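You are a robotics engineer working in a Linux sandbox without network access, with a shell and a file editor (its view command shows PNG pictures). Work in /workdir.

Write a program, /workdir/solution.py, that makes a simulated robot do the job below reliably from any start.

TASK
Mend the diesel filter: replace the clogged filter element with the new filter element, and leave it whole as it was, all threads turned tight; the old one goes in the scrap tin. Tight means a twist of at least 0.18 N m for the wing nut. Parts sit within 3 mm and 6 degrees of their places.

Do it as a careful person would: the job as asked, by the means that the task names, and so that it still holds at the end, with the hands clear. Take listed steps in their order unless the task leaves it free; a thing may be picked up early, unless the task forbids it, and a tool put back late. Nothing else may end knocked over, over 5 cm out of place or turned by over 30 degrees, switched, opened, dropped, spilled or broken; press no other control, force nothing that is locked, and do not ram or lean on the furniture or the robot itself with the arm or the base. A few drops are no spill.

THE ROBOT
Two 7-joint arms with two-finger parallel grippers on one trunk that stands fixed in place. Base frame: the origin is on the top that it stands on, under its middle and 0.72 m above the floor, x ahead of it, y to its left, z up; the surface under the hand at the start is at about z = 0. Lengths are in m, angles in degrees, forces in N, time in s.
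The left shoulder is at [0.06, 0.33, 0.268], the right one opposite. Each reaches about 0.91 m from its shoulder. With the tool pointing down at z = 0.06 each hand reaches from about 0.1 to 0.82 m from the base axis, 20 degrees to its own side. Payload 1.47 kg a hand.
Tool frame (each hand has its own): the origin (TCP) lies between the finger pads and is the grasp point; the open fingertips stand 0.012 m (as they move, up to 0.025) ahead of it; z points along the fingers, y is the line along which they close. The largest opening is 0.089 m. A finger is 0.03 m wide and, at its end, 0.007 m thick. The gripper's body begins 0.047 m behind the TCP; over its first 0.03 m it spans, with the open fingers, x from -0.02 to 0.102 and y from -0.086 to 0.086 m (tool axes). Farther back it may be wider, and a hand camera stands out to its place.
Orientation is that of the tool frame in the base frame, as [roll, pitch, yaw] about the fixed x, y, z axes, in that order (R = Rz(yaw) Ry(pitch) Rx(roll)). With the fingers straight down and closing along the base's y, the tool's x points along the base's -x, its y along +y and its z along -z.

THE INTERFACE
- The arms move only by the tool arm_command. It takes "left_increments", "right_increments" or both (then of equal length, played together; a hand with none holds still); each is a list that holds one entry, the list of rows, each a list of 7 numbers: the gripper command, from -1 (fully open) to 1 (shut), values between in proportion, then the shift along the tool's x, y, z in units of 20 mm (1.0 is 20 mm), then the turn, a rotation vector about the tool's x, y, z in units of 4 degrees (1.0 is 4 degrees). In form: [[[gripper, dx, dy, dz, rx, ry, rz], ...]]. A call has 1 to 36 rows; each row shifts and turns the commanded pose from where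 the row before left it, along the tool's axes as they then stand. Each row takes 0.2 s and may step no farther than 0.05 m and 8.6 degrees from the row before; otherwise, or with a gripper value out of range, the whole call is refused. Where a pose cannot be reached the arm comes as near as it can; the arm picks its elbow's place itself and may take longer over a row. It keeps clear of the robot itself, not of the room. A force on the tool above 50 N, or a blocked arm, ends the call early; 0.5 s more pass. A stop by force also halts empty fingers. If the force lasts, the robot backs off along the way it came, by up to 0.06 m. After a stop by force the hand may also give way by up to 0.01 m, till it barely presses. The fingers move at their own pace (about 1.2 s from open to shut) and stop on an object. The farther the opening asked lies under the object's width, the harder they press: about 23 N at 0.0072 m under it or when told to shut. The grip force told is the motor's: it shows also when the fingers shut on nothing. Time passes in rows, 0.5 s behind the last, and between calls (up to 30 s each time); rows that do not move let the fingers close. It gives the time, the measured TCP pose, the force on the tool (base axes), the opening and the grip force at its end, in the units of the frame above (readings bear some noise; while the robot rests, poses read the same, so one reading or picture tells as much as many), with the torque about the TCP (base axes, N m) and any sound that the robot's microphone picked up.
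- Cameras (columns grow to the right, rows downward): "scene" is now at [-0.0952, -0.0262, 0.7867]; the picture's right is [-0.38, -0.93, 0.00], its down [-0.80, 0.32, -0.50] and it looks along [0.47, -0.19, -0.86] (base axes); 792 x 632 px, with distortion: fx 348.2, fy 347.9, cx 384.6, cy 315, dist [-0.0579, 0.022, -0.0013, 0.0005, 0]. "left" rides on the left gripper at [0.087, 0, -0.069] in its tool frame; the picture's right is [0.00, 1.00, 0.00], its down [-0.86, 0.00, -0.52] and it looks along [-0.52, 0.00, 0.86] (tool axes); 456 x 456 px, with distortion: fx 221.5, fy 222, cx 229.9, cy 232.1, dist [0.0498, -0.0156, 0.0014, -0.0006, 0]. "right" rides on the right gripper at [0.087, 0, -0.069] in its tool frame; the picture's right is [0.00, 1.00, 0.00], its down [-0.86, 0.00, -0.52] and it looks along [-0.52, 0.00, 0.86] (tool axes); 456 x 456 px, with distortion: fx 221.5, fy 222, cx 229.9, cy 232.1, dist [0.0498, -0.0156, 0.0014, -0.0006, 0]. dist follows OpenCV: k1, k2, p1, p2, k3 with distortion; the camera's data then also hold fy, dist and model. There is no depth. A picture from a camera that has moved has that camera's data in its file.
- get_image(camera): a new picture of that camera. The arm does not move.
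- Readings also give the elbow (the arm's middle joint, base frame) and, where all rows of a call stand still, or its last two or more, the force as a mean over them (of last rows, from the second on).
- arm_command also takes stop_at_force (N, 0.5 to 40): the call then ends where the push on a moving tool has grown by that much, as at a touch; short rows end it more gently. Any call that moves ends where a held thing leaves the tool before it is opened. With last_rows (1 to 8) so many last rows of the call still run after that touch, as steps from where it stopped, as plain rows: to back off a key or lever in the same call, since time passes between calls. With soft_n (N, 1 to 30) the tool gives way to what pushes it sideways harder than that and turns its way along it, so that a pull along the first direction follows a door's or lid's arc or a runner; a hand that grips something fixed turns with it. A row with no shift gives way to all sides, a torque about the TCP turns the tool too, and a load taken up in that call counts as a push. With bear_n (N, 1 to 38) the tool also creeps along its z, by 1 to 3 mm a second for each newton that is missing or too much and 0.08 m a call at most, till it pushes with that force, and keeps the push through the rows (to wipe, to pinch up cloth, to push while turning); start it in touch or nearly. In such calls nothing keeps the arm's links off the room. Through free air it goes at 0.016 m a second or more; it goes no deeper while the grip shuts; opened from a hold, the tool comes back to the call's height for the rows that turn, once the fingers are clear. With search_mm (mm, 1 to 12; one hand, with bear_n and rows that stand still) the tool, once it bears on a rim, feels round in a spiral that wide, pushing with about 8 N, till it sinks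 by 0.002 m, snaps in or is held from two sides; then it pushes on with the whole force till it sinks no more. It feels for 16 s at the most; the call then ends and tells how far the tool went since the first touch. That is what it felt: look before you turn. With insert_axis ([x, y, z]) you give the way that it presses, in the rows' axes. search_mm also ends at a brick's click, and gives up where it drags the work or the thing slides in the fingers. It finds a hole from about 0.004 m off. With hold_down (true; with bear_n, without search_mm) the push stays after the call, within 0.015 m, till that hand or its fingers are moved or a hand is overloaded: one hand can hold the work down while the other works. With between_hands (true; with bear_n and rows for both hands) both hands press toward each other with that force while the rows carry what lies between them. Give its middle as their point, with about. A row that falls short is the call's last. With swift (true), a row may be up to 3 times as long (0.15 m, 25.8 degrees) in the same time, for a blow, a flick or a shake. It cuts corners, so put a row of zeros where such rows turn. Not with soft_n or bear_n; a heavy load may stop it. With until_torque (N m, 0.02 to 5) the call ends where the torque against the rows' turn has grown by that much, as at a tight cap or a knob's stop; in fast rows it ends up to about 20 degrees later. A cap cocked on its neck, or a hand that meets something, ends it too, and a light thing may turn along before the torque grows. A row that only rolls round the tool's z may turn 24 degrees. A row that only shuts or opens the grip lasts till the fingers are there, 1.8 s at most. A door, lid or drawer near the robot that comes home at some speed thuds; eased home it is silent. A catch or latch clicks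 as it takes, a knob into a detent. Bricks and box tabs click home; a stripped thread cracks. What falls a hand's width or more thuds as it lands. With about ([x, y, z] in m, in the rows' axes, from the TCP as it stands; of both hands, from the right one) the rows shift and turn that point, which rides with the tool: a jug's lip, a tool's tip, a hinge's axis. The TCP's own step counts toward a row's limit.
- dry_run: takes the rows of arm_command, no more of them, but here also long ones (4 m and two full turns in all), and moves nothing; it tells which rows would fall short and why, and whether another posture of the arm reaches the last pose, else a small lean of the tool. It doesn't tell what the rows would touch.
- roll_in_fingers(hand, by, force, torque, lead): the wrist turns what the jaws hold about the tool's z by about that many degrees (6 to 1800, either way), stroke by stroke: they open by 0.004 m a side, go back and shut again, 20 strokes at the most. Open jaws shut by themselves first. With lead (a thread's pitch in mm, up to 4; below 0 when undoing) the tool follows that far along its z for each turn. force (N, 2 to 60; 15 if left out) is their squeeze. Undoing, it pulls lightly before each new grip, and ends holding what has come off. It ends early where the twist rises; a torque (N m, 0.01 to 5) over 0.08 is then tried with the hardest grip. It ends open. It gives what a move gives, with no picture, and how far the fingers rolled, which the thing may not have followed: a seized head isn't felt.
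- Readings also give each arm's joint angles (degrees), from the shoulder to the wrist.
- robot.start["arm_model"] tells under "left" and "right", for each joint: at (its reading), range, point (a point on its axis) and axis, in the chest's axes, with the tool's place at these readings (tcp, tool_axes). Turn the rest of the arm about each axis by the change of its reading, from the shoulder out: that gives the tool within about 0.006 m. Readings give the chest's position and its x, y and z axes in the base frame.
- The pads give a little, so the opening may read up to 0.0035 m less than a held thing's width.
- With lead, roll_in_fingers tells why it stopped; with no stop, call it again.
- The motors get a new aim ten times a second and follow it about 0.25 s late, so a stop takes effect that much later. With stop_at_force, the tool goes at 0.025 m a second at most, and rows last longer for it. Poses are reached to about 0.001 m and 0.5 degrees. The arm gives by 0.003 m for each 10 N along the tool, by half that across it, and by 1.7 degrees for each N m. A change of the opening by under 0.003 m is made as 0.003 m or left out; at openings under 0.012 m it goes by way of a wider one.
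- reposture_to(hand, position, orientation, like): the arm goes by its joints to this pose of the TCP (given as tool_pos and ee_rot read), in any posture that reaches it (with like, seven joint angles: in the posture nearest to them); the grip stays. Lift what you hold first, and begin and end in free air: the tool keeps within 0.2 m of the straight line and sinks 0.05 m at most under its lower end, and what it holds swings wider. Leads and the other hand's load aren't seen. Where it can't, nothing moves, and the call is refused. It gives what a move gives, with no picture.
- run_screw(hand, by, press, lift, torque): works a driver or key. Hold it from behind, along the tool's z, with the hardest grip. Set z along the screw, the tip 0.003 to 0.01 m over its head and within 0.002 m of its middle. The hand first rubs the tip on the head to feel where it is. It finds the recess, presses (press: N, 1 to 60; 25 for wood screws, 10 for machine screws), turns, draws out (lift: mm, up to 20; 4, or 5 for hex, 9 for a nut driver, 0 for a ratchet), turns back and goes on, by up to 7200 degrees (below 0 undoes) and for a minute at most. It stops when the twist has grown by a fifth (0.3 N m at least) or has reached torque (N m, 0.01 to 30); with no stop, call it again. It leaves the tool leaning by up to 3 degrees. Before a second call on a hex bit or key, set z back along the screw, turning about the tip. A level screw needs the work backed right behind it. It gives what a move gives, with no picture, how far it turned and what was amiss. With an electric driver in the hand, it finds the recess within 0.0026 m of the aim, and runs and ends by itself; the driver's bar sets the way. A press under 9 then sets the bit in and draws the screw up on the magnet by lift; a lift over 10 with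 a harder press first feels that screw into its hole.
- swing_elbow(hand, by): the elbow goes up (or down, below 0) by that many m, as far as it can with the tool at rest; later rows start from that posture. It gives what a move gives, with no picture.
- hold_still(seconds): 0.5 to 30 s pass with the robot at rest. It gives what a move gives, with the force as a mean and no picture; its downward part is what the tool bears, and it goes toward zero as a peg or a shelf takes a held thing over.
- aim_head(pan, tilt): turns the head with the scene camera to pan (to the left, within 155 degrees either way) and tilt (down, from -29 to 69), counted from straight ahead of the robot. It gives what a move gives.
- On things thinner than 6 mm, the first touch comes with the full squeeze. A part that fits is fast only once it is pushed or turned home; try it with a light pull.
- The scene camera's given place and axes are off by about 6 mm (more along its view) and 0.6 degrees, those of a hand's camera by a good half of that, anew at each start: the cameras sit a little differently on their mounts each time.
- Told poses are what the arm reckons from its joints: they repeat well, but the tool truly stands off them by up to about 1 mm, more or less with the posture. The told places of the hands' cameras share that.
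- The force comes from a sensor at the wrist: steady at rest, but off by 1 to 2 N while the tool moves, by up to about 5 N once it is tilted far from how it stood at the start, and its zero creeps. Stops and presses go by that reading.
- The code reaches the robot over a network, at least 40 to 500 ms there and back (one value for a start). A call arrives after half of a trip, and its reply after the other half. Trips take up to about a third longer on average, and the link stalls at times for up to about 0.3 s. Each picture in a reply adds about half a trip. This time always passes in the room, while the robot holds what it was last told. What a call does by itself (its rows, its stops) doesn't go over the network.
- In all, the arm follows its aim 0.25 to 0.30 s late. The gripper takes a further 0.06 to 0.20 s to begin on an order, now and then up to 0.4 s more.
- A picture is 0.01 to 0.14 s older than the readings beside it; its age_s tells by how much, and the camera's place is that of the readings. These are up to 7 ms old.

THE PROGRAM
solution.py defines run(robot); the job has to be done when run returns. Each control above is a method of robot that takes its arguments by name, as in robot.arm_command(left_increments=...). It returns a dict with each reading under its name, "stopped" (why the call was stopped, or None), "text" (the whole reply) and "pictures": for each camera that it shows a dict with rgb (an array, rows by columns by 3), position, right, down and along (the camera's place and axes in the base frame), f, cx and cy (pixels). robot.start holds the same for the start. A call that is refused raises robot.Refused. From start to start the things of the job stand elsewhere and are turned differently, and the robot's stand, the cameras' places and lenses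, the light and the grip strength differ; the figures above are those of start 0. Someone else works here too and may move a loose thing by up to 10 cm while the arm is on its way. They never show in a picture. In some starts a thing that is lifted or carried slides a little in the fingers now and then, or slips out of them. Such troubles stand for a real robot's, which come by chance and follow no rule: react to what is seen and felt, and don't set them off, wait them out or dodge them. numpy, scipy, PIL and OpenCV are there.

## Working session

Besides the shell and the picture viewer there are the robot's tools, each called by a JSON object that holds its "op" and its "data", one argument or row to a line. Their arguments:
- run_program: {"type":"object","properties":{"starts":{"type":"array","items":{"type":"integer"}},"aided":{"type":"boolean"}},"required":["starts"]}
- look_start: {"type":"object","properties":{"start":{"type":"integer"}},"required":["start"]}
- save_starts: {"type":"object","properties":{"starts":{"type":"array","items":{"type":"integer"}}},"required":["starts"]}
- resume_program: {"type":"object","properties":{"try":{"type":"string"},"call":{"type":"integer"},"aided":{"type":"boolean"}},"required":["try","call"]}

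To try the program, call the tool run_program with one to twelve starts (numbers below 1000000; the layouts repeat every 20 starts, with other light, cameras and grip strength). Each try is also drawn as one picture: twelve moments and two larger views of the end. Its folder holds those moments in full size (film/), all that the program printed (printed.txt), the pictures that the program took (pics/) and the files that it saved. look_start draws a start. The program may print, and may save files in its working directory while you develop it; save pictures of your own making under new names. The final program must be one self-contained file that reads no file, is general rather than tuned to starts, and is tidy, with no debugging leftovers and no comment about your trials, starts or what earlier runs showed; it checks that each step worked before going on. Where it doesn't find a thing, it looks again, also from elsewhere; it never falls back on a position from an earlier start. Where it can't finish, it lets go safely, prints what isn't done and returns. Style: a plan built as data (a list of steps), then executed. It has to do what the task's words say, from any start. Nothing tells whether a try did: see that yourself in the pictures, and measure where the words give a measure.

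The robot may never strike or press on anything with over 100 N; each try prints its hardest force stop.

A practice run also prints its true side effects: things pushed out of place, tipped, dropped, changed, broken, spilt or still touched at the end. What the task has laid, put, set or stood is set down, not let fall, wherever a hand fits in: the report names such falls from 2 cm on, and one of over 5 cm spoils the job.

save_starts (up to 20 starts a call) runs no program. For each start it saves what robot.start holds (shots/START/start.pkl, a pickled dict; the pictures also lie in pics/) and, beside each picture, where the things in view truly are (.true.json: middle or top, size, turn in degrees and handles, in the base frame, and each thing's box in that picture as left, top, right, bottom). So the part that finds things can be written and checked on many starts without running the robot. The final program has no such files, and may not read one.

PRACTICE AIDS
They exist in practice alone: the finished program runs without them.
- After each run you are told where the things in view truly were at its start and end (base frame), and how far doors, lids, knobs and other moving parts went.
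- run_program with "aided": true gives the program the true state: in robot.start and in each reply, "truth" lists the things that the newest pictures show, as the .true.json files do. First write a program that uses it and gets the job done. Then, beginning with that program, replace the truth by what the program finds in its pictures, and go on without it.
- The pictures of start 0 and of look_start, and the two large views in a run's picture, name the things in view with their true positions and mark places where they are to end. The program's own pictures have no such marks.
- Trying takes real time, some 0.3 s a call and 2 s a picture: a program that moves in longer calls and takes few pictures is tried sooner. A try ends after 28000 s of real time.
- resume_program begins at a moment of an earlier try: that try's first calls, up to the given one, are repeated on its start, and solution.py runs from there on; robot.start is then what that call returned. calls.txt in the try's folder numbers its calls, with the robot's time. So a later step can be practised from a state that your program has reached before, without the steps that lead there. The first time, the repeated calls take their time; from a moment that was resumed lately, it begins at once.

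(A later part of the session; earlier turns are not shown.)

```bash
cd /workdir && cat src/50_job.py
```

```text
# ---------------------------------------------------------------- the job

STACK = ('old', 'plate', 'cover', 'washer', 'nut')      # as the filter is found, from the bottom up
TALLEST = BOARD.height + BODY.height + NUT.height       # nothing on the board can stand higher
PITCH = 1.5 * MM
TIGHT = 0.25                                            # N m; the filter body itself turns at not much more

# Slacks: the doubt in a pose, in m along and radians about the base axes.
LEVEL = np.array([0.004, 0.004, 0.0001, 0.001, 0.001, 0.15])
ROUGH = np.array([0.02, 0.02, 0.0004, 0.001, 0.001, 0.1])
HELD = np.array([0.001, 0.0005, 0.0001, 0.002, 0.002, 0.02])
SLID = np.array([0.003, 0.0005, 0.003, 0.005, 0.05, 0.02])
SEATED = np.array([0.0002, 0.0002, 0.004, 0.03, 0.03, 0.02])

# Shares of a thing's edges that have to show: where it is expected, and where it is sought.
CONFIRMED, FOUND = 0.32, 0.5

# Where the hand looks from: x, y, z and yaw. First in the base frame, then from the board's middle.
LOOKOUTS = ((0.38, 0.05, 0.38, 0), (0.33, -0.05, 0.38, -90), (0.27, 0.05, 0.38, -180), (0.5, -0.2, 0.38, 0), (0.4, 0.2, 0.38, -30))
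STATIONS = ((0.2, 0, 0.38, 0), (0.02, 0, 0.38, 0), (0, -0.125, 0.38, -90), (-0.06, 0, 0.38, -180))
FAR_STATIONS = ((0.1, 0.15, 0.36, -230), (-0.1, -0.2, 0.36, -150), (0.1, -0.3, 0.36, -60), (0.2, 0.12, 0.36, 20))
# The views round the filter: yaw, lean, height, and how far back from the stud.
ROUND = ((-180, 0, 0.3, 0), (-180, 0, 0.2, 0), (-90, 0, 0.2, 0), (0, 0, 0.3, 0), (0, -25, 0.215, 0.03), (0, 0, 0.2, 0))
SIDES = ((-0.03, 0.07, 0), (0.06, 0, 0), (-0.03, -0.07, 0))      # the views round any other place
OUT_OF_THE_WAY = Stance(np.array([0.25, 0.52, 0.42]), 0)

# The heights at which a loose thing may rest: on the bench, and, counted from its seat, on the filter.
LOW_FLOORS, PERCHES = (0, 0.005, 0.01, 0.015, 0.021, 0.027), np.arange(-0.021, 0.05, 0.007)

# Where a hole is sought (mm) if it isn't found at the first try; a held part is less sure along x.
FEELING = np.array([(0, 0), (1.1, 0), (-1.1, 0), (0, 1), (0, -1), (2.2, 0), (-2.2, 0), (1.1, 1), (-1.1, -1)]) * MM


class Job:
    """The steps of the plan, and the skills that they are made of. The right hand does the work."""

    def __init__(self, robot):
        self.robot, self.hand, self.left, self.bench = robot, Hand(robot, 'right'), Hand(robot, 'left'), Bench()
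        self.held = self.load = None    # the name of the part in the hand, and that part in the tool's frame
        self.width = 0.0                # the opening at which the jaws last closed on a part
        self.tare = 0.0                 # the upward force that the empty hand reads
        self.lost = {}                  # for a part that has slipped, where the hand was then
        self.home = None                # a stance over the board and the joint angles in it
        self.views = self.first = None  # the latest survey, while it holds; the first one and what was known then

    # -------- getting about

    def route(self, start, goal, load=None):
        """Up, across and down: the corners of a way that passes over everything."""
        top = max([0 if load else TALLEST] + [thing.points[:, 2].max() for thing in self.bench.others()])
        points = np.vstack([hand_hull(0), load.points]) if load else hand_hull(0)
        level = top + 0.015 - min(np.min(points @ start.but(lean=lean).pose.axes[2])
                                  for lean in np.linspace(start.lean, goal.lean, 5))
        return [start.at_height(max(level, start.position[2])), goal.at_height(max(level, goal.position[2])), goal]

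    def travel(self, goal):
        hand = self.hand
        for corner in self.route(hand.aim, goal.but(opening=0) if self.load else goal, self.load):
            if corner.gap(hand.aim.pose) > MM or abs(corner.yaw - hand.aim.yaw) > 1 or corner.opening != hand.aim.opening:
                hand.move(corner, step=0.025 if self.load else 0.04)
                hand.reckon()
                self.check_load()

    def reachable(self, goals, start=None, load=None):
        """The first of the goals that the arm can get to, by way of the start if there is one."""
        lead = self.route(self.hand.aim, start) if start else []
        return next((goal for goal in islice(goals, 16) if self.hand.reaches(lead + self.route(start or self.hand.aim, goal, load))), None)

    def go_home(self):
        """Goes up over the board, and into the usual posture if the arm has lost it."""
        (stance, joints), hand = self.home, self.hand
        stance = stance.but(opening=0) if self.load else stance
        with suppress(Trouble):
            hand.move(hand.aim.at_height(max(hand.aim.position[2], stance.position[2])))
        with suppress(Trouble):
            if hand.reaches([stance]):
                hand.move(stance)
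        if np.abs(hand.read('joint angles') - joints).max() > 15 or hand.miss(stance) > 8 * MM:
            hand.reposture(stance, joints)

    # -------- looking

    def look_from(self, stance):
        self.travel(stance)
        return self.hand.look()

    def survey(self, stations):
        """Views of the bench from those stations that the arm reaches."""
        stances = [Stance(at(self.bench.board.middle, 0) + place, yaw) for *place, yaw in stations]
        return [self.look_from(stance) for stance in stances if self.reachable([stance])]

    def find_filter(self):
        """Finds the filter by its painted cover, and the board under it."""
        self.left.move(OUT_OF_THE_WAY, step=0.04)
        bench, steel, lid = self.bench, KINDS['body'].materials, BOARD.height + KINDS['cover'].seat
        for *place, yaw in LOOKOUTS:
            views = [self.look_from(Stance(np.array(place), yaw))]
            for lead in leads(COVER, ('paint',), views, [], at(place, lid + 0.04))[0][:6]:
                covers = scan(COVER, ('paint',), views, patch(lead, 0.04, 0.003), [np.eye(3)], [lid], 2)
                cover = settle(covers, ('paint',), views, [], LEVEL, 0)
                bodies = scan(BODY, steel, views, patch(cover.thing.middle, 0.006, 0.003), KINDS['body'].attitudes, [BOARD.height], 2)
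                body = settle(bodies, steel, views, [cover.thing], LEVEL, 0)
                if min(cover.edges, body.edges) > 0.45:
                    boards = [Thing(BOARD, body.thing.pose @ Pose((side * 0.075, 0, -BOARD.height))) for side in (1, -1)]
                    bench.board = settle(boards, ('wood',), views, [body.thing, cover.thing], ROUGH, 0).thing
                    bench.things = {'body': body.thing}
                    bench.things.update({name: bench.seat(name) for name in STACK})
                    return
        raise Trouble('the filter is not to be seen')

    def recalibrate(self, views, names):
        """Fits the camera's mount, the board and these parts of the filter to the views; gives the parts."""
        bench = self.bench
        *parts, board = calibrate(self.hand.mount, views, [*map(bench.things.get, names), bench.board],
                                  [ROUGH] * len(names) + [ROUGH + [0, 0, 0.003, 0, 0, 0]])
        bench.board = upright(BOARD, board.middle, 0, heading(board.pose.axes[:, 0]))
        bench.note('body', bench.levelled('body', parts[0]))
        for view in (*self.views, *views):
            view.refresh()
        return parts

    def measure(self):
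        """Surveys the bench and goes round the filter, to learn just where it stands and how the camera sits."""
        bench = self.bench
        self.travel(Stance(at(bench.board.middle, 0.35), -90))
        self.home, self.views = (self.hand.aim, self.hand.read('joint angles')), self.survey(STATIONS)
        balance(self.hand.mount, self.views, bench.board, bench.others())
        self.recalibrate(self.views, ('body', 'cover'))
        close = [self.look_from(Stance(at(bench.stud_top, z) + turn('z', yaw)[:, 0] * back, yaw, lean)) for yaw, lean, z, back in ROUND]
        self.recalibrate(close, ('body', 'cover'))
        z = bench.seat('nut').pose.origin[2]
        bench.things['nut'], = scan(NUT, ('steel',), close, patch(bench.stud_top, 0.002, 0.001), KINDS['body'].attitudes, [z], 1)
        body, cover, nut = self.recalibrate(close, ('body', 'cover', 'nut'))
        if judge(body, ('steel',), close, [cover]).edges < 0.4:
            raise Trouble('the pictures of the filter do not agree')
        bench.things['nut'] = upright(NUT, bench.stud_top, z, heading(nut.pose.axes[:, 0]))
        self.first = self.views, dict(bench.things)

    def in_the_way(self, name, views):
        """All that may hide the thing in these views."""
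        return self.bench.others(name) + [self.load.carried(view.tool) for view in views if self.load]

    def sighted(self, name, view, slack=LEVEL):
        """Whether the view shows the thing about where it is thought to be; notes just where."""
        kind, thing, others = KINDS[name], self.bench.things[name], self.in_the_way(name, [view])
        if kind.round and thing.pose.tilt < UPRIGHT:
            slack = slack * [1, 1, 1, 1, 1, 0.001]
        sighting = settle([thing], kind.materials, [view], others, slack, rounds=int(name != 'body'))
        if sighting.trust > CONFIRMED:
            self.bench.note(name, sighting.thing)
        return sighting.trust > CONFIRMED

    def confirm(self, name, view, slack=LEVEL):
        if not self.sighted(name, view, slack):
            if name != 'body':
                del self.bench.things[name]
            else:
                self.inspect(name, self.bench.stud_top, [BOARD.height], 0.12)
            raise Trouble(f'the {KINDS[name].title} is not where it was')

    def look_round(self, place, z):
        """Views of a place from three sides and as nearly above it as the arm gets; none if it is too far out."""
        hand, away = self.hand, heading(self.bench.stud_top - place)
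        inward = unit(at(self.home[0].position - place, 0))
        yaws = sorted(windings(0, 45), key=lambda yaw: abs(wrapped(yaw - away)) + 0.1 * abs(yaw - hand.aim.yaw))
        for back, yaw in product((0, 0.06, 0.12), yaws):
            stances = [Stance(at(place, z) + back * inward + turn('z', yaw) @ side, yaw) for side in SIDES]
            way = [corner for leg in zip([hand.aim, *stances], stances) for corner in self.route(*leg, self.load)]
            if back * inward @ turn('z', yaw)[:, 0] < 0.03 and hand.reaches(way):
                return [self.look_from(stance) for stance in stances]
        return []

    def inspect(self, name, place, floors=LOW_FLOORS, half=0.03):
        """Takes a close look at a place; True if the thing is there, in whatever way it lies."""
        bench, kind = self.bench, KINDS[name]
        far_out = np.clip(bench.board.distance(at(place, 0.007)) - 0.1, 0, 0.11)
        hang = self.load.points[:, 2].max() if self.load else 0
        views = self.look_round(place, 0.2 + max(0.4 * max(floors), half - 0.03, far_out, hang))
        if not views:
            return False
        others = self.in_the_way(name, views)
        starts = scan(kind.shape, kind.materials, views, patch(place, half, 0.0025), kind.attitudes, floors)
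        if kind.seat and length((place - bench.stud_top)[:2]) < half:
            ways = [np.eye(3)] if kind.round else KINDS['body'].attitudes
            heights = bench.seat(name).pose.origin[2] + np.arange(0, 0.009, 0.002)
            starts += scan(kind.shape, kind.materials, views, patch(bench.stud_top, MM, MM), ways, heights, 1)
        sighting = settle(starts, kind.materials, views, others)
        thing = sighting.thing
        inside = thing.pose.outward(kind.shape.skin - 1.5 * MM * kind.shape.normals)
        sunk = np.mean(bench.room(inside[:, None], others) < 0)
        if sighting.trust < FOUND or sighting.colour < -0.7 or sighting.extent < 200 or sunk > 0.12:
            return False
        if kind.either_end and thing.pose.tilt > 90:
            thing = centred(kind.shape, thing.middle, thing.pose.axes @ turn('x', 180))
        if thing.pose.tilt < (UPRIGHT if name != 'tin' else 3):
            thing = adjust([bench.levelled(name, thing)], [LEVEL], views, others)[0]
        bench.note(name, thing)
        return True

    def places(self, name, views, earlier):
        """Where the views suggest that the thing may be, the likeliest first, with the floors to try there."""
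        bench, kind = self.bench, KINDS[name]
        if name == 'tin':
            tins = scan(TIN, kind.materials, views, patch(bench.board.middle, 0.22, 0.005), kind.attitudes, (0, 0.008, 0.015), 3)
            return [(tin.middle, LOW_FLOORS) for tin in tins]
        around, found = at(bench.board.middle, 0.008 + 0.45 * kind.shape.height), []
        if earlier:
            now, then = ([thing for key, thing in known.items() if key not in ('body', 'tin')] for known in (bench.things, earlier[1]))
            points, heats = leads(kind.shape, kind.materials, views, now, around, (earlier[0], then))
            found = [(point, LOW_FLOORS) for point in points[heats > 0.12][:3]]
            perches = bench.seat(name).pose.origin[2] + PERCHES
            found.insert(int(np.sum(heats[:1] > 0.25)), (bench.stud_top, perches[perches < bench.stud_top[2] + 0.003], 0.04))
        points = leads(kind.shape, kind.materials[:1], views, bench.others(), around)[0]
        return found + [(point, LOW_FLOORS) for point in points[:3] if all(length(point - other) > 0.03 for other, *_ in found)]

    def locate(self, name):
        """Seeks the thing all over the bench, unless its place is known."""
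        if name in self.bench.things or name in self.lost and self.inspect(name, self.lost.pop(name)):
            return
        self.views = self.views or self.survey(STATIONS)
        comparable = self.views is not self.first[0] and len(self.views) == len(self.first[0])
        if not any(self.inspect(name, *place) for place in self.places(name, self.views, self.first if comparable else None)):
            if not any(self.inspect(name, *place) for place in self.places(name, self.survey(FAR_STATIONS), None)):
                raise Trouble(f'the {KINDS[name].title} is not to be found')

    # -------- taking and putting

    def holds(self):
        """Whether the jaws are still on what they closed on; they get time to close again if they have given."""
        if abs(self.hand.opening - self.width) > 2 * MM or self.hand.read('finger_force') < 12:
            self.hand.rest(1.5)
        return abs(self.hand.opening - self.width) < 2.8 * MM

    def check_load(self):
        if self.load and not self.holds():
            raise Trouble(f'the {KINDS[self.held].title} has slipped out of the hand')

    def plain_grip(self, name):
        """The best way to take the part upright from above, if there is one."""
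        thing = self.bench.things[name]
        if thing.pose.tilt < UPRIGHT or self.bench.on_stud(thing):
            return self.reachable(best_first(self.bench.plain_grips(name, thing)))

    def grasp(self, name, grip):
< truncated lines 247-260 >
        if short > 0.2 * MM:
            hand.move(hand.aim.shifted(MM * UP))
        if short > 3 * MM or not on_stud and not (self.sighted(name, hand.look()) and apart(bench.things[name], seen) < 3 * MM):
            del bench.things[name]
            raise Trouble(f'the fingers did not get round the {KINDS[name].title}')
        bench.things[name], self.tare, self.views = seen, hand.read('force')[2], None
        hand.set_jaws(0)
        self.width = hand.opening
        if not 0.5 < self.width / thickness(seen, grip.pose) < 1.5:
            del bench.things[name]
            raise Trouble(f'the jaws did not close on the {KINDS[name].title}')

    def lift(self, name):
        """Lifts the part that the jaws have closed on, till it is clear of the stud or of the ground."""
        hand, on_stud = self.hand, self.bench.threaded(name)
        if on_stud and name == 'nut':
            self.unscrew()
        thing = self.bench.things.pop(name)
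        load = thing.carried(hand.aim.pose.inverse())
        self.held, self.load = name, load.nudged([0, -load.middle[1], 0, 0, 0, 0])
        start, rise = hand.aim, 0.015 + on_stud * (self.bench.stud_top - thing.pose.origin)[2]
        if not hand.move(start.shifted(rise * UP), 0.005, stop_at_force=8):
            hand.feel_down(start.position[2], 0.005, 5)
            self.held = self.load = None
            raise Trouble(f'the {KINDS[name].title} is stuck')
        self.check_load()

    def let_go(self, thing):
        """Opens the jaws a little and draws them up off the load, which then stands as that thing."""
        hand = self.hand
        self.check_load()
        self.bench.things[self.held], self.held, self.load = thing, None, None
        hand.set_jaws(min(self.width + 0.012, FULLY_OPEN))
        hand.move(hand.aim.shifted((thing.points[:, 2].max() + 0.012 - outline(hand.aim)[:, 2].min()) * UP), 0.015)

    def set_down(self, goal):
        """Sets the load down by touch."""
        self.travel(goal.shifted(0.02 * UP))
        for _ in range(2):
            above = self.hand.feel_down(goal.position[2] - 0.012, 0.0025, 2.5) - 0.012
            if above < 4 * MM:
                break
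        if above > 0.014:
            raise Trouble(f'something is in the way of the {KINDS[self.held].title}')
        self.let_go(self.load.carried(goal.pose))

    def moves(self, name):
        """Pairs of a grip and a landing on the board that bring the part nearer to standing free, the best first."""
        bench, tried = self.bench, set()
        plain = self.plain_grip(name)
        for grip, lean in chain([(plain, 0)] if plain else [], bench.turnings(name) if not plain else []):
            if (grip.yaw, grip.lean) not in tried and len(tried) < 40:
                tried.add((grip.yaw, grip.lean))
                if grip is plain or self.reachable([grip]):
                    load = bench.things[name].carried(grip.pose.inverse())
                    goal = self.reachable(bench.on_board(name, load, grip.but(lean=lean)), grip, load)
                    if goal:
                        yield grip, goal

    def clear(self, name):
        """Brings the part to stand upright and free, where it can be taken from above."""
        for _ in range(5):
            self.locate(name)
            if self.bench.stands(name) and self.plain_grip(name):
                return
            grip, goal = next(self.moves(name), (None, None))
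            if not grip:
                del self.bench.things[name]
                raise Trouble(f'there is no way to get at the {KINDS[name].title}')
            self.grasp(name, grip)
            self.lift(name)
            self.set_down(goal)
            if grip.lean or goal.lean:
                self.go_home()
            if grip.lean or goal.lean or not self.sighted(name, self.hand.look()):
                self.inspect(name, self.bench.things.pop(name).middle)
        raise Trouble(f'the {KINDS[name].title} will not stand')

    def take(self, name):
        """Takes the part upright from above."""
        self.locate(name)
        if not self.bench.threaded(name):
            self.clear(name)
        grip = self.plain_grip(name)
        if not grip:
            raise Trouble(f'the {KINDS[name].title} is out of reach')
        self.grasp(name, grip)
        self.lift(name)

    # -------- the wing nut

    def twist(self, yaw, swing=15, **guard):
        """Turns the nut till the hand is at that yaw, following the thread."""
        aim = self.hand.aim
        return self.hand.move(Stance(aim.position + PITCH * (yaw - aim.yaw) / 360 * UP, yaw, opening=0), swing=swing, **guard)

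    def regrip(self, yaw):
        """Lets go of the wings, swings back to that yaw, and takes them again."""
        wide = self.hand.aim.but(opening=2 * NUT.radius + 0.009)
        self.hand.follow([wide, *wide.toward(wide.but(yaw=yaw), swing=23), wide.but(yaw=yaw, opening=0)])
        if not self.holds():
            del self.bench.things['nut']
            raise Trouble('the jaws did not close on the wings')

    def thread_holds(self):
        """Whether the nut withstands a light pull; if not, it stays lifted off the stud."""
        hand, start = self.hand, self.hand.aim
        for rise in (2.2 * MM, 3.6 * MM, 5 * MM):
            hand.follow([start.shifted(rise * UP)] * 5)
            if self.tare - hand.read('force')[2] > 2.5:
                return hand.move(start)
        return False

    def unscrew(self):
        for _ in range(20):
            self.twist(0)
            if not self.thread_holds():
                self.bench.things['nut'] = upright(NUT, self.bench.stud_top, self.hand.aim.position[2] - KINDS['nut'].hold)
                return
            self.regrip(-180)
        raise Trouble('the wing nut does not come off')

    def start_thread(self):
        """Sets the held nut on the stud and gives it half a turn; True if the thread has caught."""
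        hand, load = self.hand, self.load
        touch = self.bench.stud_top[2] + load.pose.origin[2]
        hand.move(hand.aim.at_height(touch + 0.006), 0.005)
        if not 0.2 * MM < hand.feel_down(touch - 0.005, 0.001, 3) < 0.01:
            return False
        self.check_load()
        self.held = self.load = None
        self.bench.things['nut'] = upright(NUT, self.bench.stud_top, self.bench.stud_top[2] - PITCH / 2)
        self.twist(-180)
        if self.thread_holds():
            hand.set_jaws(0.02)
            return True
        self.held, self.load = 'nut', load
        del self.bench.things['nut']
        return False

    def tighten(self):
        hand = self.hand
        if not self.bench.threaded('nut'):
            self.fit('nut')
        self.grasp('nut', *best_first(self.bench.plain_grips('nut', self.bench.things['nut'])))
        for _ in range(20):
            if not self.twist(-180, until_torque=0.1):
                break
            self.regrip(0)
        torques = [0.0]
        while torques[-1] < TIGHT and len(torques) < 11:
            self.twist(hand.aim.yaw - 2.5)
            hand.rest()
            torques.append(hand.read('torque')[2])
        self.bench.things['nut'] = upright(NUT, self.bench.stud_top, hand.aim.position[2] - KINDS['nut'].hold, hand.aim.yaw)
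        hand.set_jaws(0.03)
        if max(torques) < 0.21:
            raise Trouble('the wing nut is not tight yet')
        if not self.sits('nut'):
            self.clear('nut')
            raise Trouble('the wing nut jammed before it was down')
        print(f'The wing nut is turned tight with {max(torques):.2f} N m.')

    # -------- the elements and the parts over them

    def scrap(self, name):
        """Sets the part down in the tin, standing or lying."""
        bench = self.bench
        if 'tin' in bench.things:
            self.inspect('tin', bench.things.pop('tin').middle)
        self.locate('tin')
        self.locate(name)
        lying = abs(bench.things[name].pose.tilt - 90) < 2 * UPRIGHT
        grip = self.reachable(bench.pinches(name)) if lying else self.plain_grip(name)
        if grip:
            self.grasp(name, grip)
            self.lift(name)
        elif bench.in_tin(bench.things[name]):
            return
        else:
            self.take(name)
        stance, tin = self.hand.aim.but(opening=self.width + 0.012), bench.things['tin']
        goal = self.reachable(bench.into_tin(name, self.load, stance), load=self.load)
        if not goal:
            raise Trouble('there is no way into the tin')
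        self.confirm('tin', self.look_from(goal.shifted(0.08 * UP)))
        self.set_down(goal.shifted(bench.things['tin'].middle - tin.middle))
        if not (self.inspect(name, bench.things.pop(name).middle) and bench.in_tin(bench.things[name])):
            raise Trouble(f'the {KINDS[name].title} is not in the tin')

    def line_up(self, offset):
        """Brings the load's hole over the stud, by what the picture shows of both."""
        hand, bench, kind = self.hand, self.bench, KINDS[self.held]

        def over_stud():
            down = Stance(np.zeros(3), 0, opening=0)
            hole, foot = (down.pose.outward(self.load.pose.outward(z * UP)) for z in (kind.mouth, 0))
            return down.but(position=bench.stud_top + 0.015 * UP - at(hole, foot[2]))

        view = self.look_from(over_stud())
        self.confirm('body', view)
        firm, slid = (settle([self.load.carried(view.tool)], kind.materials, [view], bench.others(), slack, 1) for slack in (HELD, SLID))
        sighting = slid if slid.edges > firm.edges + (0.02 if apart(slid.thing, firm.thing) > 3 * MM else 0.12) else firm
        if sighting.edges < 0.25 or sighting.thing.pose.tilt > 6:
            raise Trouble(f'the {kind.title} has shifted in the fingers')
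        self.load = sighting.thing.carried(view.tool.inverse())
        hand.move(over_stud().shifted(at(offset, 0)))

    def sits(self, name):
        """Whether a look from above shows the part down on its seat."""
        bench, aim = self.bench, self.hand.aim
        view = self.look_from(Stance(at(bench.stud_top, max(aim.position[2], 0.21)), aim.yaw, opening=0.07))
        self.confirm('body', view)
        expected = Thing(KINDS[name].shape, Pose(bench.seat(name).pose.origin, bench.things[name].pose.axes))
        self.confirm(name, view, SEATED)
        if apart(bench.things[name], expected) > 3 * MM:
            return False
        bench.things[name] = expected
        return True

    def slide_on(self):
        """Lowers the load over the stud, slowly where it may meet something; True if it came down to its seat."""
        hand, name = self.hand, self.held
        hang = self.load.pose.origin[2]
        entry, seat = self.bench.stud_top[2] - KINDS[name].mouth + hang, self.bench.seat(name).pose.origin[2] + hang
        path = [hand.aim]
        for z, step in ((entry + 0.004, 0.004), (entry - 0.004, 0.001), (seat + 0.004, 0.004), (seat - 0.005, 0.0015)):
            path += path[-1].toward(hand.aim.at_height(z), step)
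        hand.follow(path[1:], stop_at_force=2.5)
        if hand.aim.position[2] > seat + 0.005:
            return False
        self.let_go(self.bench.seat(name))
        if not self.sits(name):
            raise Trouble(f'the {KINDS[name].title} does not sit right')
        return True

    def fit(self, name):
        """Puts the part on the stud: down on its seat, or, if it is the nut, with its thread started."""
        self.take(name)
        for offset in FEELING:
            self.line_up(offset)
            if self.start_thread() if name == 'nut' else self.slide_on():
                return
        raise Trouble(f'the {KINDS[name].title} does not go onto the stud')

    def check(self):
        """Makes sure that the clogged element is still in the tin, and leaves the hand clear."""
        bench = self.bench
        if not (self.inspect('old', bench.things.pop('old', bench.things['tin']).middle) and bench.in_tin(bench.things['old'])):
            self.scrap('old')
        self.go_home()

    # -------- when something has gone wrong

    def regroup(self):
        """Gets the hand up and empty; what it still holds is set down on the board."""
        hand, self.views = self.hand, None
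        hand.rest(1.5)
        if self.load and not self.holds():
            self.lost[self.held], self.held, self.load = hand.pose.origin, None, None
        if not self.load and hand.aim.opening == 0:
            hand.set_jaws(min(max(hand.opening, self.width) + 0.012, FULLY_OPEN))
        if self.home:
            self.go_home()
        if self.load:
            self.locate('tin')
            name, stance = self.held, hand.aim.but(opening=self.width + 0.012)
            goal = self.reachable(self.bench.on_board(name, self.load, stance), load=self.load)
            if not goal:
                raise Trouble(f'there is no room to set the {KINDS[name].title} down')
            self.set_down(goal)
            self.inspect(name, self.bench.things.pop(name).middle)

    def leave_off(self):
        """Lowers what the hand may still hold till it rests on something, and lets go."""
        with suppress(Trouble, self.robot.Refused):
            if self.load:
                self.hand.feel_down(0, 0.004, 3)
                self.let_go(self.load.carried(self.hand.aim.pose))

    def attempt(self, action, *arguments, tries=7):
        """Does a step, beginning it anew after each trouble; False if it can't be done."""
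        troubled = False
        for number in range(tries + 1):
            try:
                if troubled:
                    self.regroup()
                if number < tries:
                    action(self, *arguments)
                return number < tries
            except (Trouble, self.robot.Refused, ValueError, LookupError) as trouble:
                print(f'Trouble: {trouble}')
                troubled = True
        return False


PLAN = [
    ('find the filter', Job.find_filter),
    ('measure where the filter stands', Job.measure),
    ('find the scrap tin', Job.locate, 'tin'),
    ('have the new element stand ready', Job.clear, 'new'),
    ('undo the wing nut and set it aside', Job.clear, 'nut'),
    ('set the copper washer aside', Job.clear, 'washer'),
    ('set the cover aside', Job.clear, 'cover'),
    ('set the pressure plate aside', Job.clear, 'plate'),
    ('put the clogged element in the scrap tin', Job.scrap, 'old'),
    ('fit the new element', Job.fit, 'new'),
    ('fit the pressure plate', Job.fit, 'plate'),
    ('fit the cover', Job.fit, 'cover'),
    ('fit the copper washer', Job.fit, 'washer'),
    ('start the wing nut on its thread', Job.fit, 'nut'),
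    ('tighten the wing nut', Job.tighten),
    ('check the work', Job.check),
]


def run(robot):
    job = Job(robot)
    for number, (_, *step) in enumerate(PLAN):
        if not job.attempt(*step):
            job.leave_off()
            print('Not done:', '; '.join(title for title, *_ in PLAN[number:]))
            return
    print('The filter is mended.')
```

```bash
cd /workdir && sed -n 244,262p src/50_job.py; cat dev/ik.py; cat dev/harness.py; cat build.sh lg.sh
```

```text
            return self.reachable(best_first(self.bench.plain_grips(name, thing)))

    def grasp(self, name, grip):
        """Closes the jaws on the part, after a look from just above it and another from between the fingers."""
        hand, bench = self.hand, self.bench
        planned, on_stud = bench.things[name], bench.threaded(name)
        top = max(planned.points[:, 2].max(), on_stud * bench.stud_top[2])
        view = self.look_from(grip.shifted((top + 0.012 - outline(grip)[:, 2].min()) * UP))
        if on_stud:
            self.confirm('body', view)
        self.confirm(name, view)
        seen = bench.things[name]
        motion = seen.pose @ planned.pose.inverse()
        position = bench.stud_top if on_stud else motion.outward(grip.position)
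        grip = grip.but(position=at(position, grip.position[2]), yaw=grip.yaw + heading(motion.axes[:, 0]))
        hand.move(grip.at_height(hand.aim.position[2]))
        short = hand.feel_down(grip.position[2], 0.004, 5)
        if short > 0.2 * MM:
            hand.move(hand.aim.shifted(MM * UP))
exec(open('/workdir/dev/eng.py').read())
from scipy.optimize import least_squares
s=pickle.load(open('/workdir/shots/0/start.pkl','rb')); print([k for k in s if 'chest' in k])
m=s['arm_model']['right']; chest=np.array(s['chest position']); rest=Pose(s['right_tool_pos'],turn('xyz',s['right_ee_rot']))
pts=np.array(m['point'])+chest; ax=np.array(m['axis']); q0=np.array(m['at']); rg=np.array(m['range'])
def chainf(q):
    spins=Rotation.from_rotvec(ax*(q-q0)[:,None],degrees=True).as_matrix(); M=Pose(); P=[]
    for p,R in zip(pts,spins): P.append(M.outward(p)); M=M@Pose(p-R@p,R)
    return M@rest,P
def ik(st,like,w,lo,hi):
    T=st.pose
    def f(q):
        p=chainf(q)[0]
        return np.r_[(p.origin-T.origin)*3000,Rotation.from_matrix(p.axes@T.axes.T).as_rotvec()*600,(q-like)*w]
    r=least_squares(f,np.clip(like,lo+1,hi-1),bounds=(lo,hi),max_nfev=60); return r.x,st.gap(chainf(r.x)[0])
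if __name__=='__main__':
    for f in G('017_start146/0[0-3]5*.pk'):
        r=pickle.load(open(f,'rb'))['rep']; print(mm(chainf(np.array(r['right_joint angles']))[0].origin-r['right_tool_pos']))
    lo,hi=rg[:,0]+8,rg[:,1]-8; lo[1]=8; lo[5]=15
    for p,yaw,lean in [((.52,-.016,.03),-176,50),((.53,.03,.03),-190,50),((.47,-.12,.03),-176,40),((.52,-.016,.03),4,-40),((.449,.085,.08),-225,-45),((.449,.16,.08),-225,-45),((.31,.01,.08),-180,-45),((.4,0,.08),0,-45),((.45,.1,.08),0,-45),((.45,.1,.08),-90,-45),((.45,.1,.08),-90,45),((.25,.1,.08),0,45),((.25,.1,.08),-135,45)]:
        for z in (p[2],.3):
            t0=time.time(); q,g=ik(Stance(at(p,z),yaw,lean),np.array([0,35,40,100,0,90,-127-yaw]),np.array([.3,1,.5,.1,.3,1,.2])*.03,lo,hi); P=chainf(q)[1]
            print(p[:2],z,yaw,lean,q.astype(int),'gap %.1f'%(g*1e3),'elbow',P[3].round(2),'wrist',P[5].round(2),'%.2fs'%(time.time()-t0))


# ---------------------------------------------------------------- DEV HARNESS
import sys, builtins, pickle, traceback, time as _time
DROPS = 0
_log = None; _T = {}; _S = dict(t=0, n=0, step='', troubles=[], job=None, hist=[])
_NM = dict(nut='wing nut', washer='copper washer', cover='filter cover', plate='pressure plate', old='clogged filter element', new='new filter element', tin='scrap tin', body='filter body')
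def print(*a):
    t = ' '.join(str(x) for x in a); _log.write(f"[{_S['t']:.0f}] {t}\n"); _log.flush()
    if t.startswith('Trouble') and isinstance(sys.exc_info()[1], (ValueError, LookupError)): _log.write(traceback.format_exc()); t = 'Trouble: BUG ' + t
    if t.startswith(('Trouble', 'Not done', 'The ', 'DROP', 'FAULT')): _S['troubles'].append(f"{_S['t']:.0f}:" + t.replace('Trouble: ', '').replace('the ', '')[:70])
def _mm(v): return '(' + ' '.join(f'{x * 1e3:.1f}' for x in v) + ')'
def _err(name, thing):
    t = _T.get(_NM[name])
    return f" | true d={_mm(thing.middle - t['centre'])} tilt {t['tilt']}" if t else ''
def _pk(things): return {k: (t.pose.origin, t.pose.axes) for k, t in things.items()}
class _Robot:
    def __init__(self, r): self.r, self.start, self.Refused = r, r.start, r.Refused
    def __getattr__(self, name):
        def call(**kw):
            _S['calls'] = _S.get('calls', 0) + 1
            rep = getattr(self.r, name)(**kw); _S['t'] = rep.get('time_s', _S['t'])
            for t in rep.get('truth') or []: _T[t['name']] = t
            if 'right_force' in rep: _S['fz'] = _S.get('fz', [])[-5:] + [rep['right_force'][2]]
            if name == 'dry_run':
                if 'fall short' in rep['text']: print('  dry', rep['text'][:140].replace('\n', ' '))
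            elif name == 'get_image':
                j = _S['job']; pic = dict(rep['pictures'][kw['camera']]); pic['rgb'] = cv2.imencode('.png', np.asarray(pic['rgb']))[1]
                m = j.hand.mount
                pickle.dump(dict(pic=pic, truth=rep.get('truth'), all=dict(_T), rep={k: v for k, v in j.hand.reading.items() if k not in ('pictures', 'truth')}, things=_pk(j.bench.things), held=j.held,
                                 load=j.load and _pk(dict(l=j.load))['l'], board=j.bench.board and _pk(dict(l=j.bench.board))['l'], mount=(m.offset.origin, m.offset.axes, m.bias, m.seat and m.seat.origin, m.seat and m.seat.axes, m.gain)),
                            open(f"{_S['n']:03d}_{_S['step']}.pk", 'wb')); _S['n'] += 1
            else:
                x = [l for l in rep['text'].split('\n') if not l.startswith(('left_', 'right_', 'time_s', 'chest', 'head', 'left joints', 'right joints', 'stops so', 'truth'))]
                if x: print('  #%d' % _S['calls'], ' | '.join(x).replace('the force on the tool changed by as much as was asked', 'TOUCH').split('; the commanded')[0][:170], rep['right_tool_pos'], rep['right_force'], 'w', rep['right_width'])
            return rep
        return call
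_judged = []
_settle = settle
def settle(*a, **k):
    s = _settle(*a, **k); _judged.append(s); return s
def _wrap(cls, name, after=None, before=None):
    f = getattr(cls, name)
    def g(self, *a, **k):
        if before: before(self, *a, **k)
        r = f(self, *a, **k)
        if after: after(self, r, *a, **k)
        return r
    setattr(cls, name, g)
def _sg(name, s): return f"{name} e={s.edges:.2f} c={s.colour:.2f} x={s.extent:.0f} at {_mm(s.thing.middle)} tilt {s.thing.pose.tilt:.0f}" + _err(name, s.thing)
def _st(s): return f"{_mm(s.position)} y{s.yaw:.0f} l{s.lean:.0f} w{s.opening * 1e3:.0f}"
_wrap(Job, 'sighted', lambda j, r, name, *a: print(f"  sighted p{_S['n'] - 1}", r, _sg(name, _judged[-1])))
_wrap(Job, 'inspect', lambda j, r, name, place, *a: print(f"  inspect p{_S['n'] - 1}", r, _mm(place), _sg(name, _judged[-1])))
_wrap(Job, 'grasp', lambda j, r, name, g: print('  grasped', name, _st(j.hand.aim), 'w', j.width), lambda j, name, g: print(' grasp', name, _st(g)))
_wrap(Job, 'set_down', None, lambda j, g: print(' set_down', j.held, _st(g)))
_wrap(Job, 'thread_holds', lambda j, r: print('  thread', r, _mm(j.hand.aim.position), 'tare', j.tare, 'pulls', _S['fz'][-4:]))
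def _rel(j):
    a, b = _T.get(_NM[j.held]), _T.get(_NM['body'])
    return _mm((np.array(a['centre']) - b['centre'])[:2]) if a and b else ''
_wrap(Job, 'line_up', lambda j, r, off: print(f"  line_up p{_S['n'] - 1}", _mm(off), 'load', _mm(j.load.pose.origin), 'firm/slid e %.2f %.2f' % (_judged[-2].edges, _judged[-1].edges), 'slid-firm', _mm(_judged[-1].thing.middle - _judged[-2].thing.middle), 'tilt %.0f' % _judged[-1].thing.pose.tilt, 'true off stud', _rel(j), 'aim-meas', _mm(j.hand.aim.position - j.hand.pose.origin)))
def _gap(h): return _mm(h.pose.origin - h.aim.position) + ' ' + str(Rotation.from_matrix(h.pose.axes @ h.aim.pose.axes.T).as_rotvec(degrees=True).round(2))
_wrap(Hand, 'reckon', None, lambda h: print('    reckon', _gap(h)))
_wrap(Job, 'twist', lambda j, r, yaw, **k: print('    twist', round(yaw), r, _gap(j.hand), j.hand.read('force'), j.hand.read('torque')[2], 'body', _T.get('filter body', {}).get('centre')))
_wrap(Hand, 'feel_down', lambda h, r, *a: print('    felt %.1f' % (r * 1e3), _gap(h), h.read('force')))
_wrap(Job, 'slide_on', lambda j, r: print('  slide_on', r))
_wrap(Job, 'find_filter', lambda j, r: print('  filter', [round(s.edges, 2) for s in _judged], _mm(j.bench.stud_top), _err('body', j.bench.things['body'])))
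_wrap(Job, 'measure', lambda j, r: print('  measured', _mm(j.bench.stud_top), _err('body', j.bench.things['body']), 'nut', round(heading(j.bench.things['nut'].pose.axes[:, 0])), 'mount', _mm(j.hand.mount.offset.origin), j.hand.mount.gain.round(2)))
_wrap(Job, 'places', lambda j, r, name, *a: print('  places', name, [_mm(p[0][:2]) for p in r], _T.get(_NM[name], {}).get('centre')))
_wrap(Hand, 'reposture', None, lambda h, *a: print('  REPOSTURE', h.read('joint angles')))
def _begin(j, action, *a):
    _S['job'] = j; _S['step'] = '_'.join([action.__name__.replace('g', 'x') if action.__name__ == 'g' else action.__name__, *a]); print('STEP', _S['step'], 'call', _S.get('calls'), 'cpu %.0f' % _time.process_time())
_wrap(Job, 'attempt', None, _begin)
_travel = Job.travel
def _dropping(j, goal):
    rng = _S['rng']
    if j.load and _S['drops'] > 0 and length((goal.position - j.hand.aim.position)[:2]) > 0.05 and rng.random() < 0.3:
        _S['drops'] -= 1; h = j.hand; a, b, c = j.route(h.aim, goal.but(opening=0), j.load); h.move(a); path = a.toward(b, 0.025); k = int(rng.integers(len(path)))
        print('DROP', j.held, k, len(path)); h.follow(path[:k] + [s.but(opening=min(j.width + 0.03, FULLY_OPEN)) for s in path[k:k + 3]]); h.set_jaws(0); j.check_load()
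    _travel(j, goal)
Job.travel = _dropping
_confirm = Job.confirm
def _faulty(j, name, view, *a):
    if DROPS and name == 'tin' and not _S.get('tin') and _S['rng'].random() < 0.25:
        _S['tin'] = 1; print('FAULT tin'); j.bench.things['tin'] = j.bench.things['tin'].nudged([0.05, 0.04, 0, 0, 0, 0])
    _confirm(j, name, view, *a)
Job.confirm = _faulty
_wrap(Job, 'regroup', lambda j, r: print('  regrouped; truth', {k: (_T[n]['centre'], _T[n]['tilt']) for k, n in _NM.items() if n in _T and k not in j.bench.things}))
_run = run
def run(robot):
    global _log
    _log = open('log.txt', 'w'); cv2.setNumThreads(1)
    _S['rng'] = np.random.default_rng(int(abs(sum(robot.start['right_tool_pos']) * 1e4 + np.asarray(robot.start['pictures']['right']['rgb']).sum()))); _S['drops'] = DROPS
    for t in robot.start.get('truth') or []: _T[t['name']] = t
    try: _run(_Robot(robot))
    except Exception: print('CRASH', traceback.format_exc()); _S['troubles'].append('CRASH ' + traceback.format_exc()[-200:])
    builtins.print(' | '.join(_S['troubles']), 't=%.0f' % _S['t'])
#!/bin/bash
# usage: build.sh [dev [drops]]
cd /workdir; cat src/[0-9]*.py > solution.py
if [ "$1" = dev ]; then sed "s/^DROPS = 0/DROPS = ${2:-0}/" dev/harness.py >> solution.py; fi
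python3 -m pyflakes solution.py 2>/dev/null; python3 -c "exec(open('/workdir/solution.py').read())" && wc -l solution.py
#!/bin/bash
# lg.sh run from to : log lines between sim times
awk -v a=$2 -v b=$3 '{t=substr($1,2)+0} t>=a && t<=b' /workdir/runs/*$1/log.txt | grep -v "reckon\|${4:-dry \|felt\|twist}" | cut -c1-${W:-200}
```

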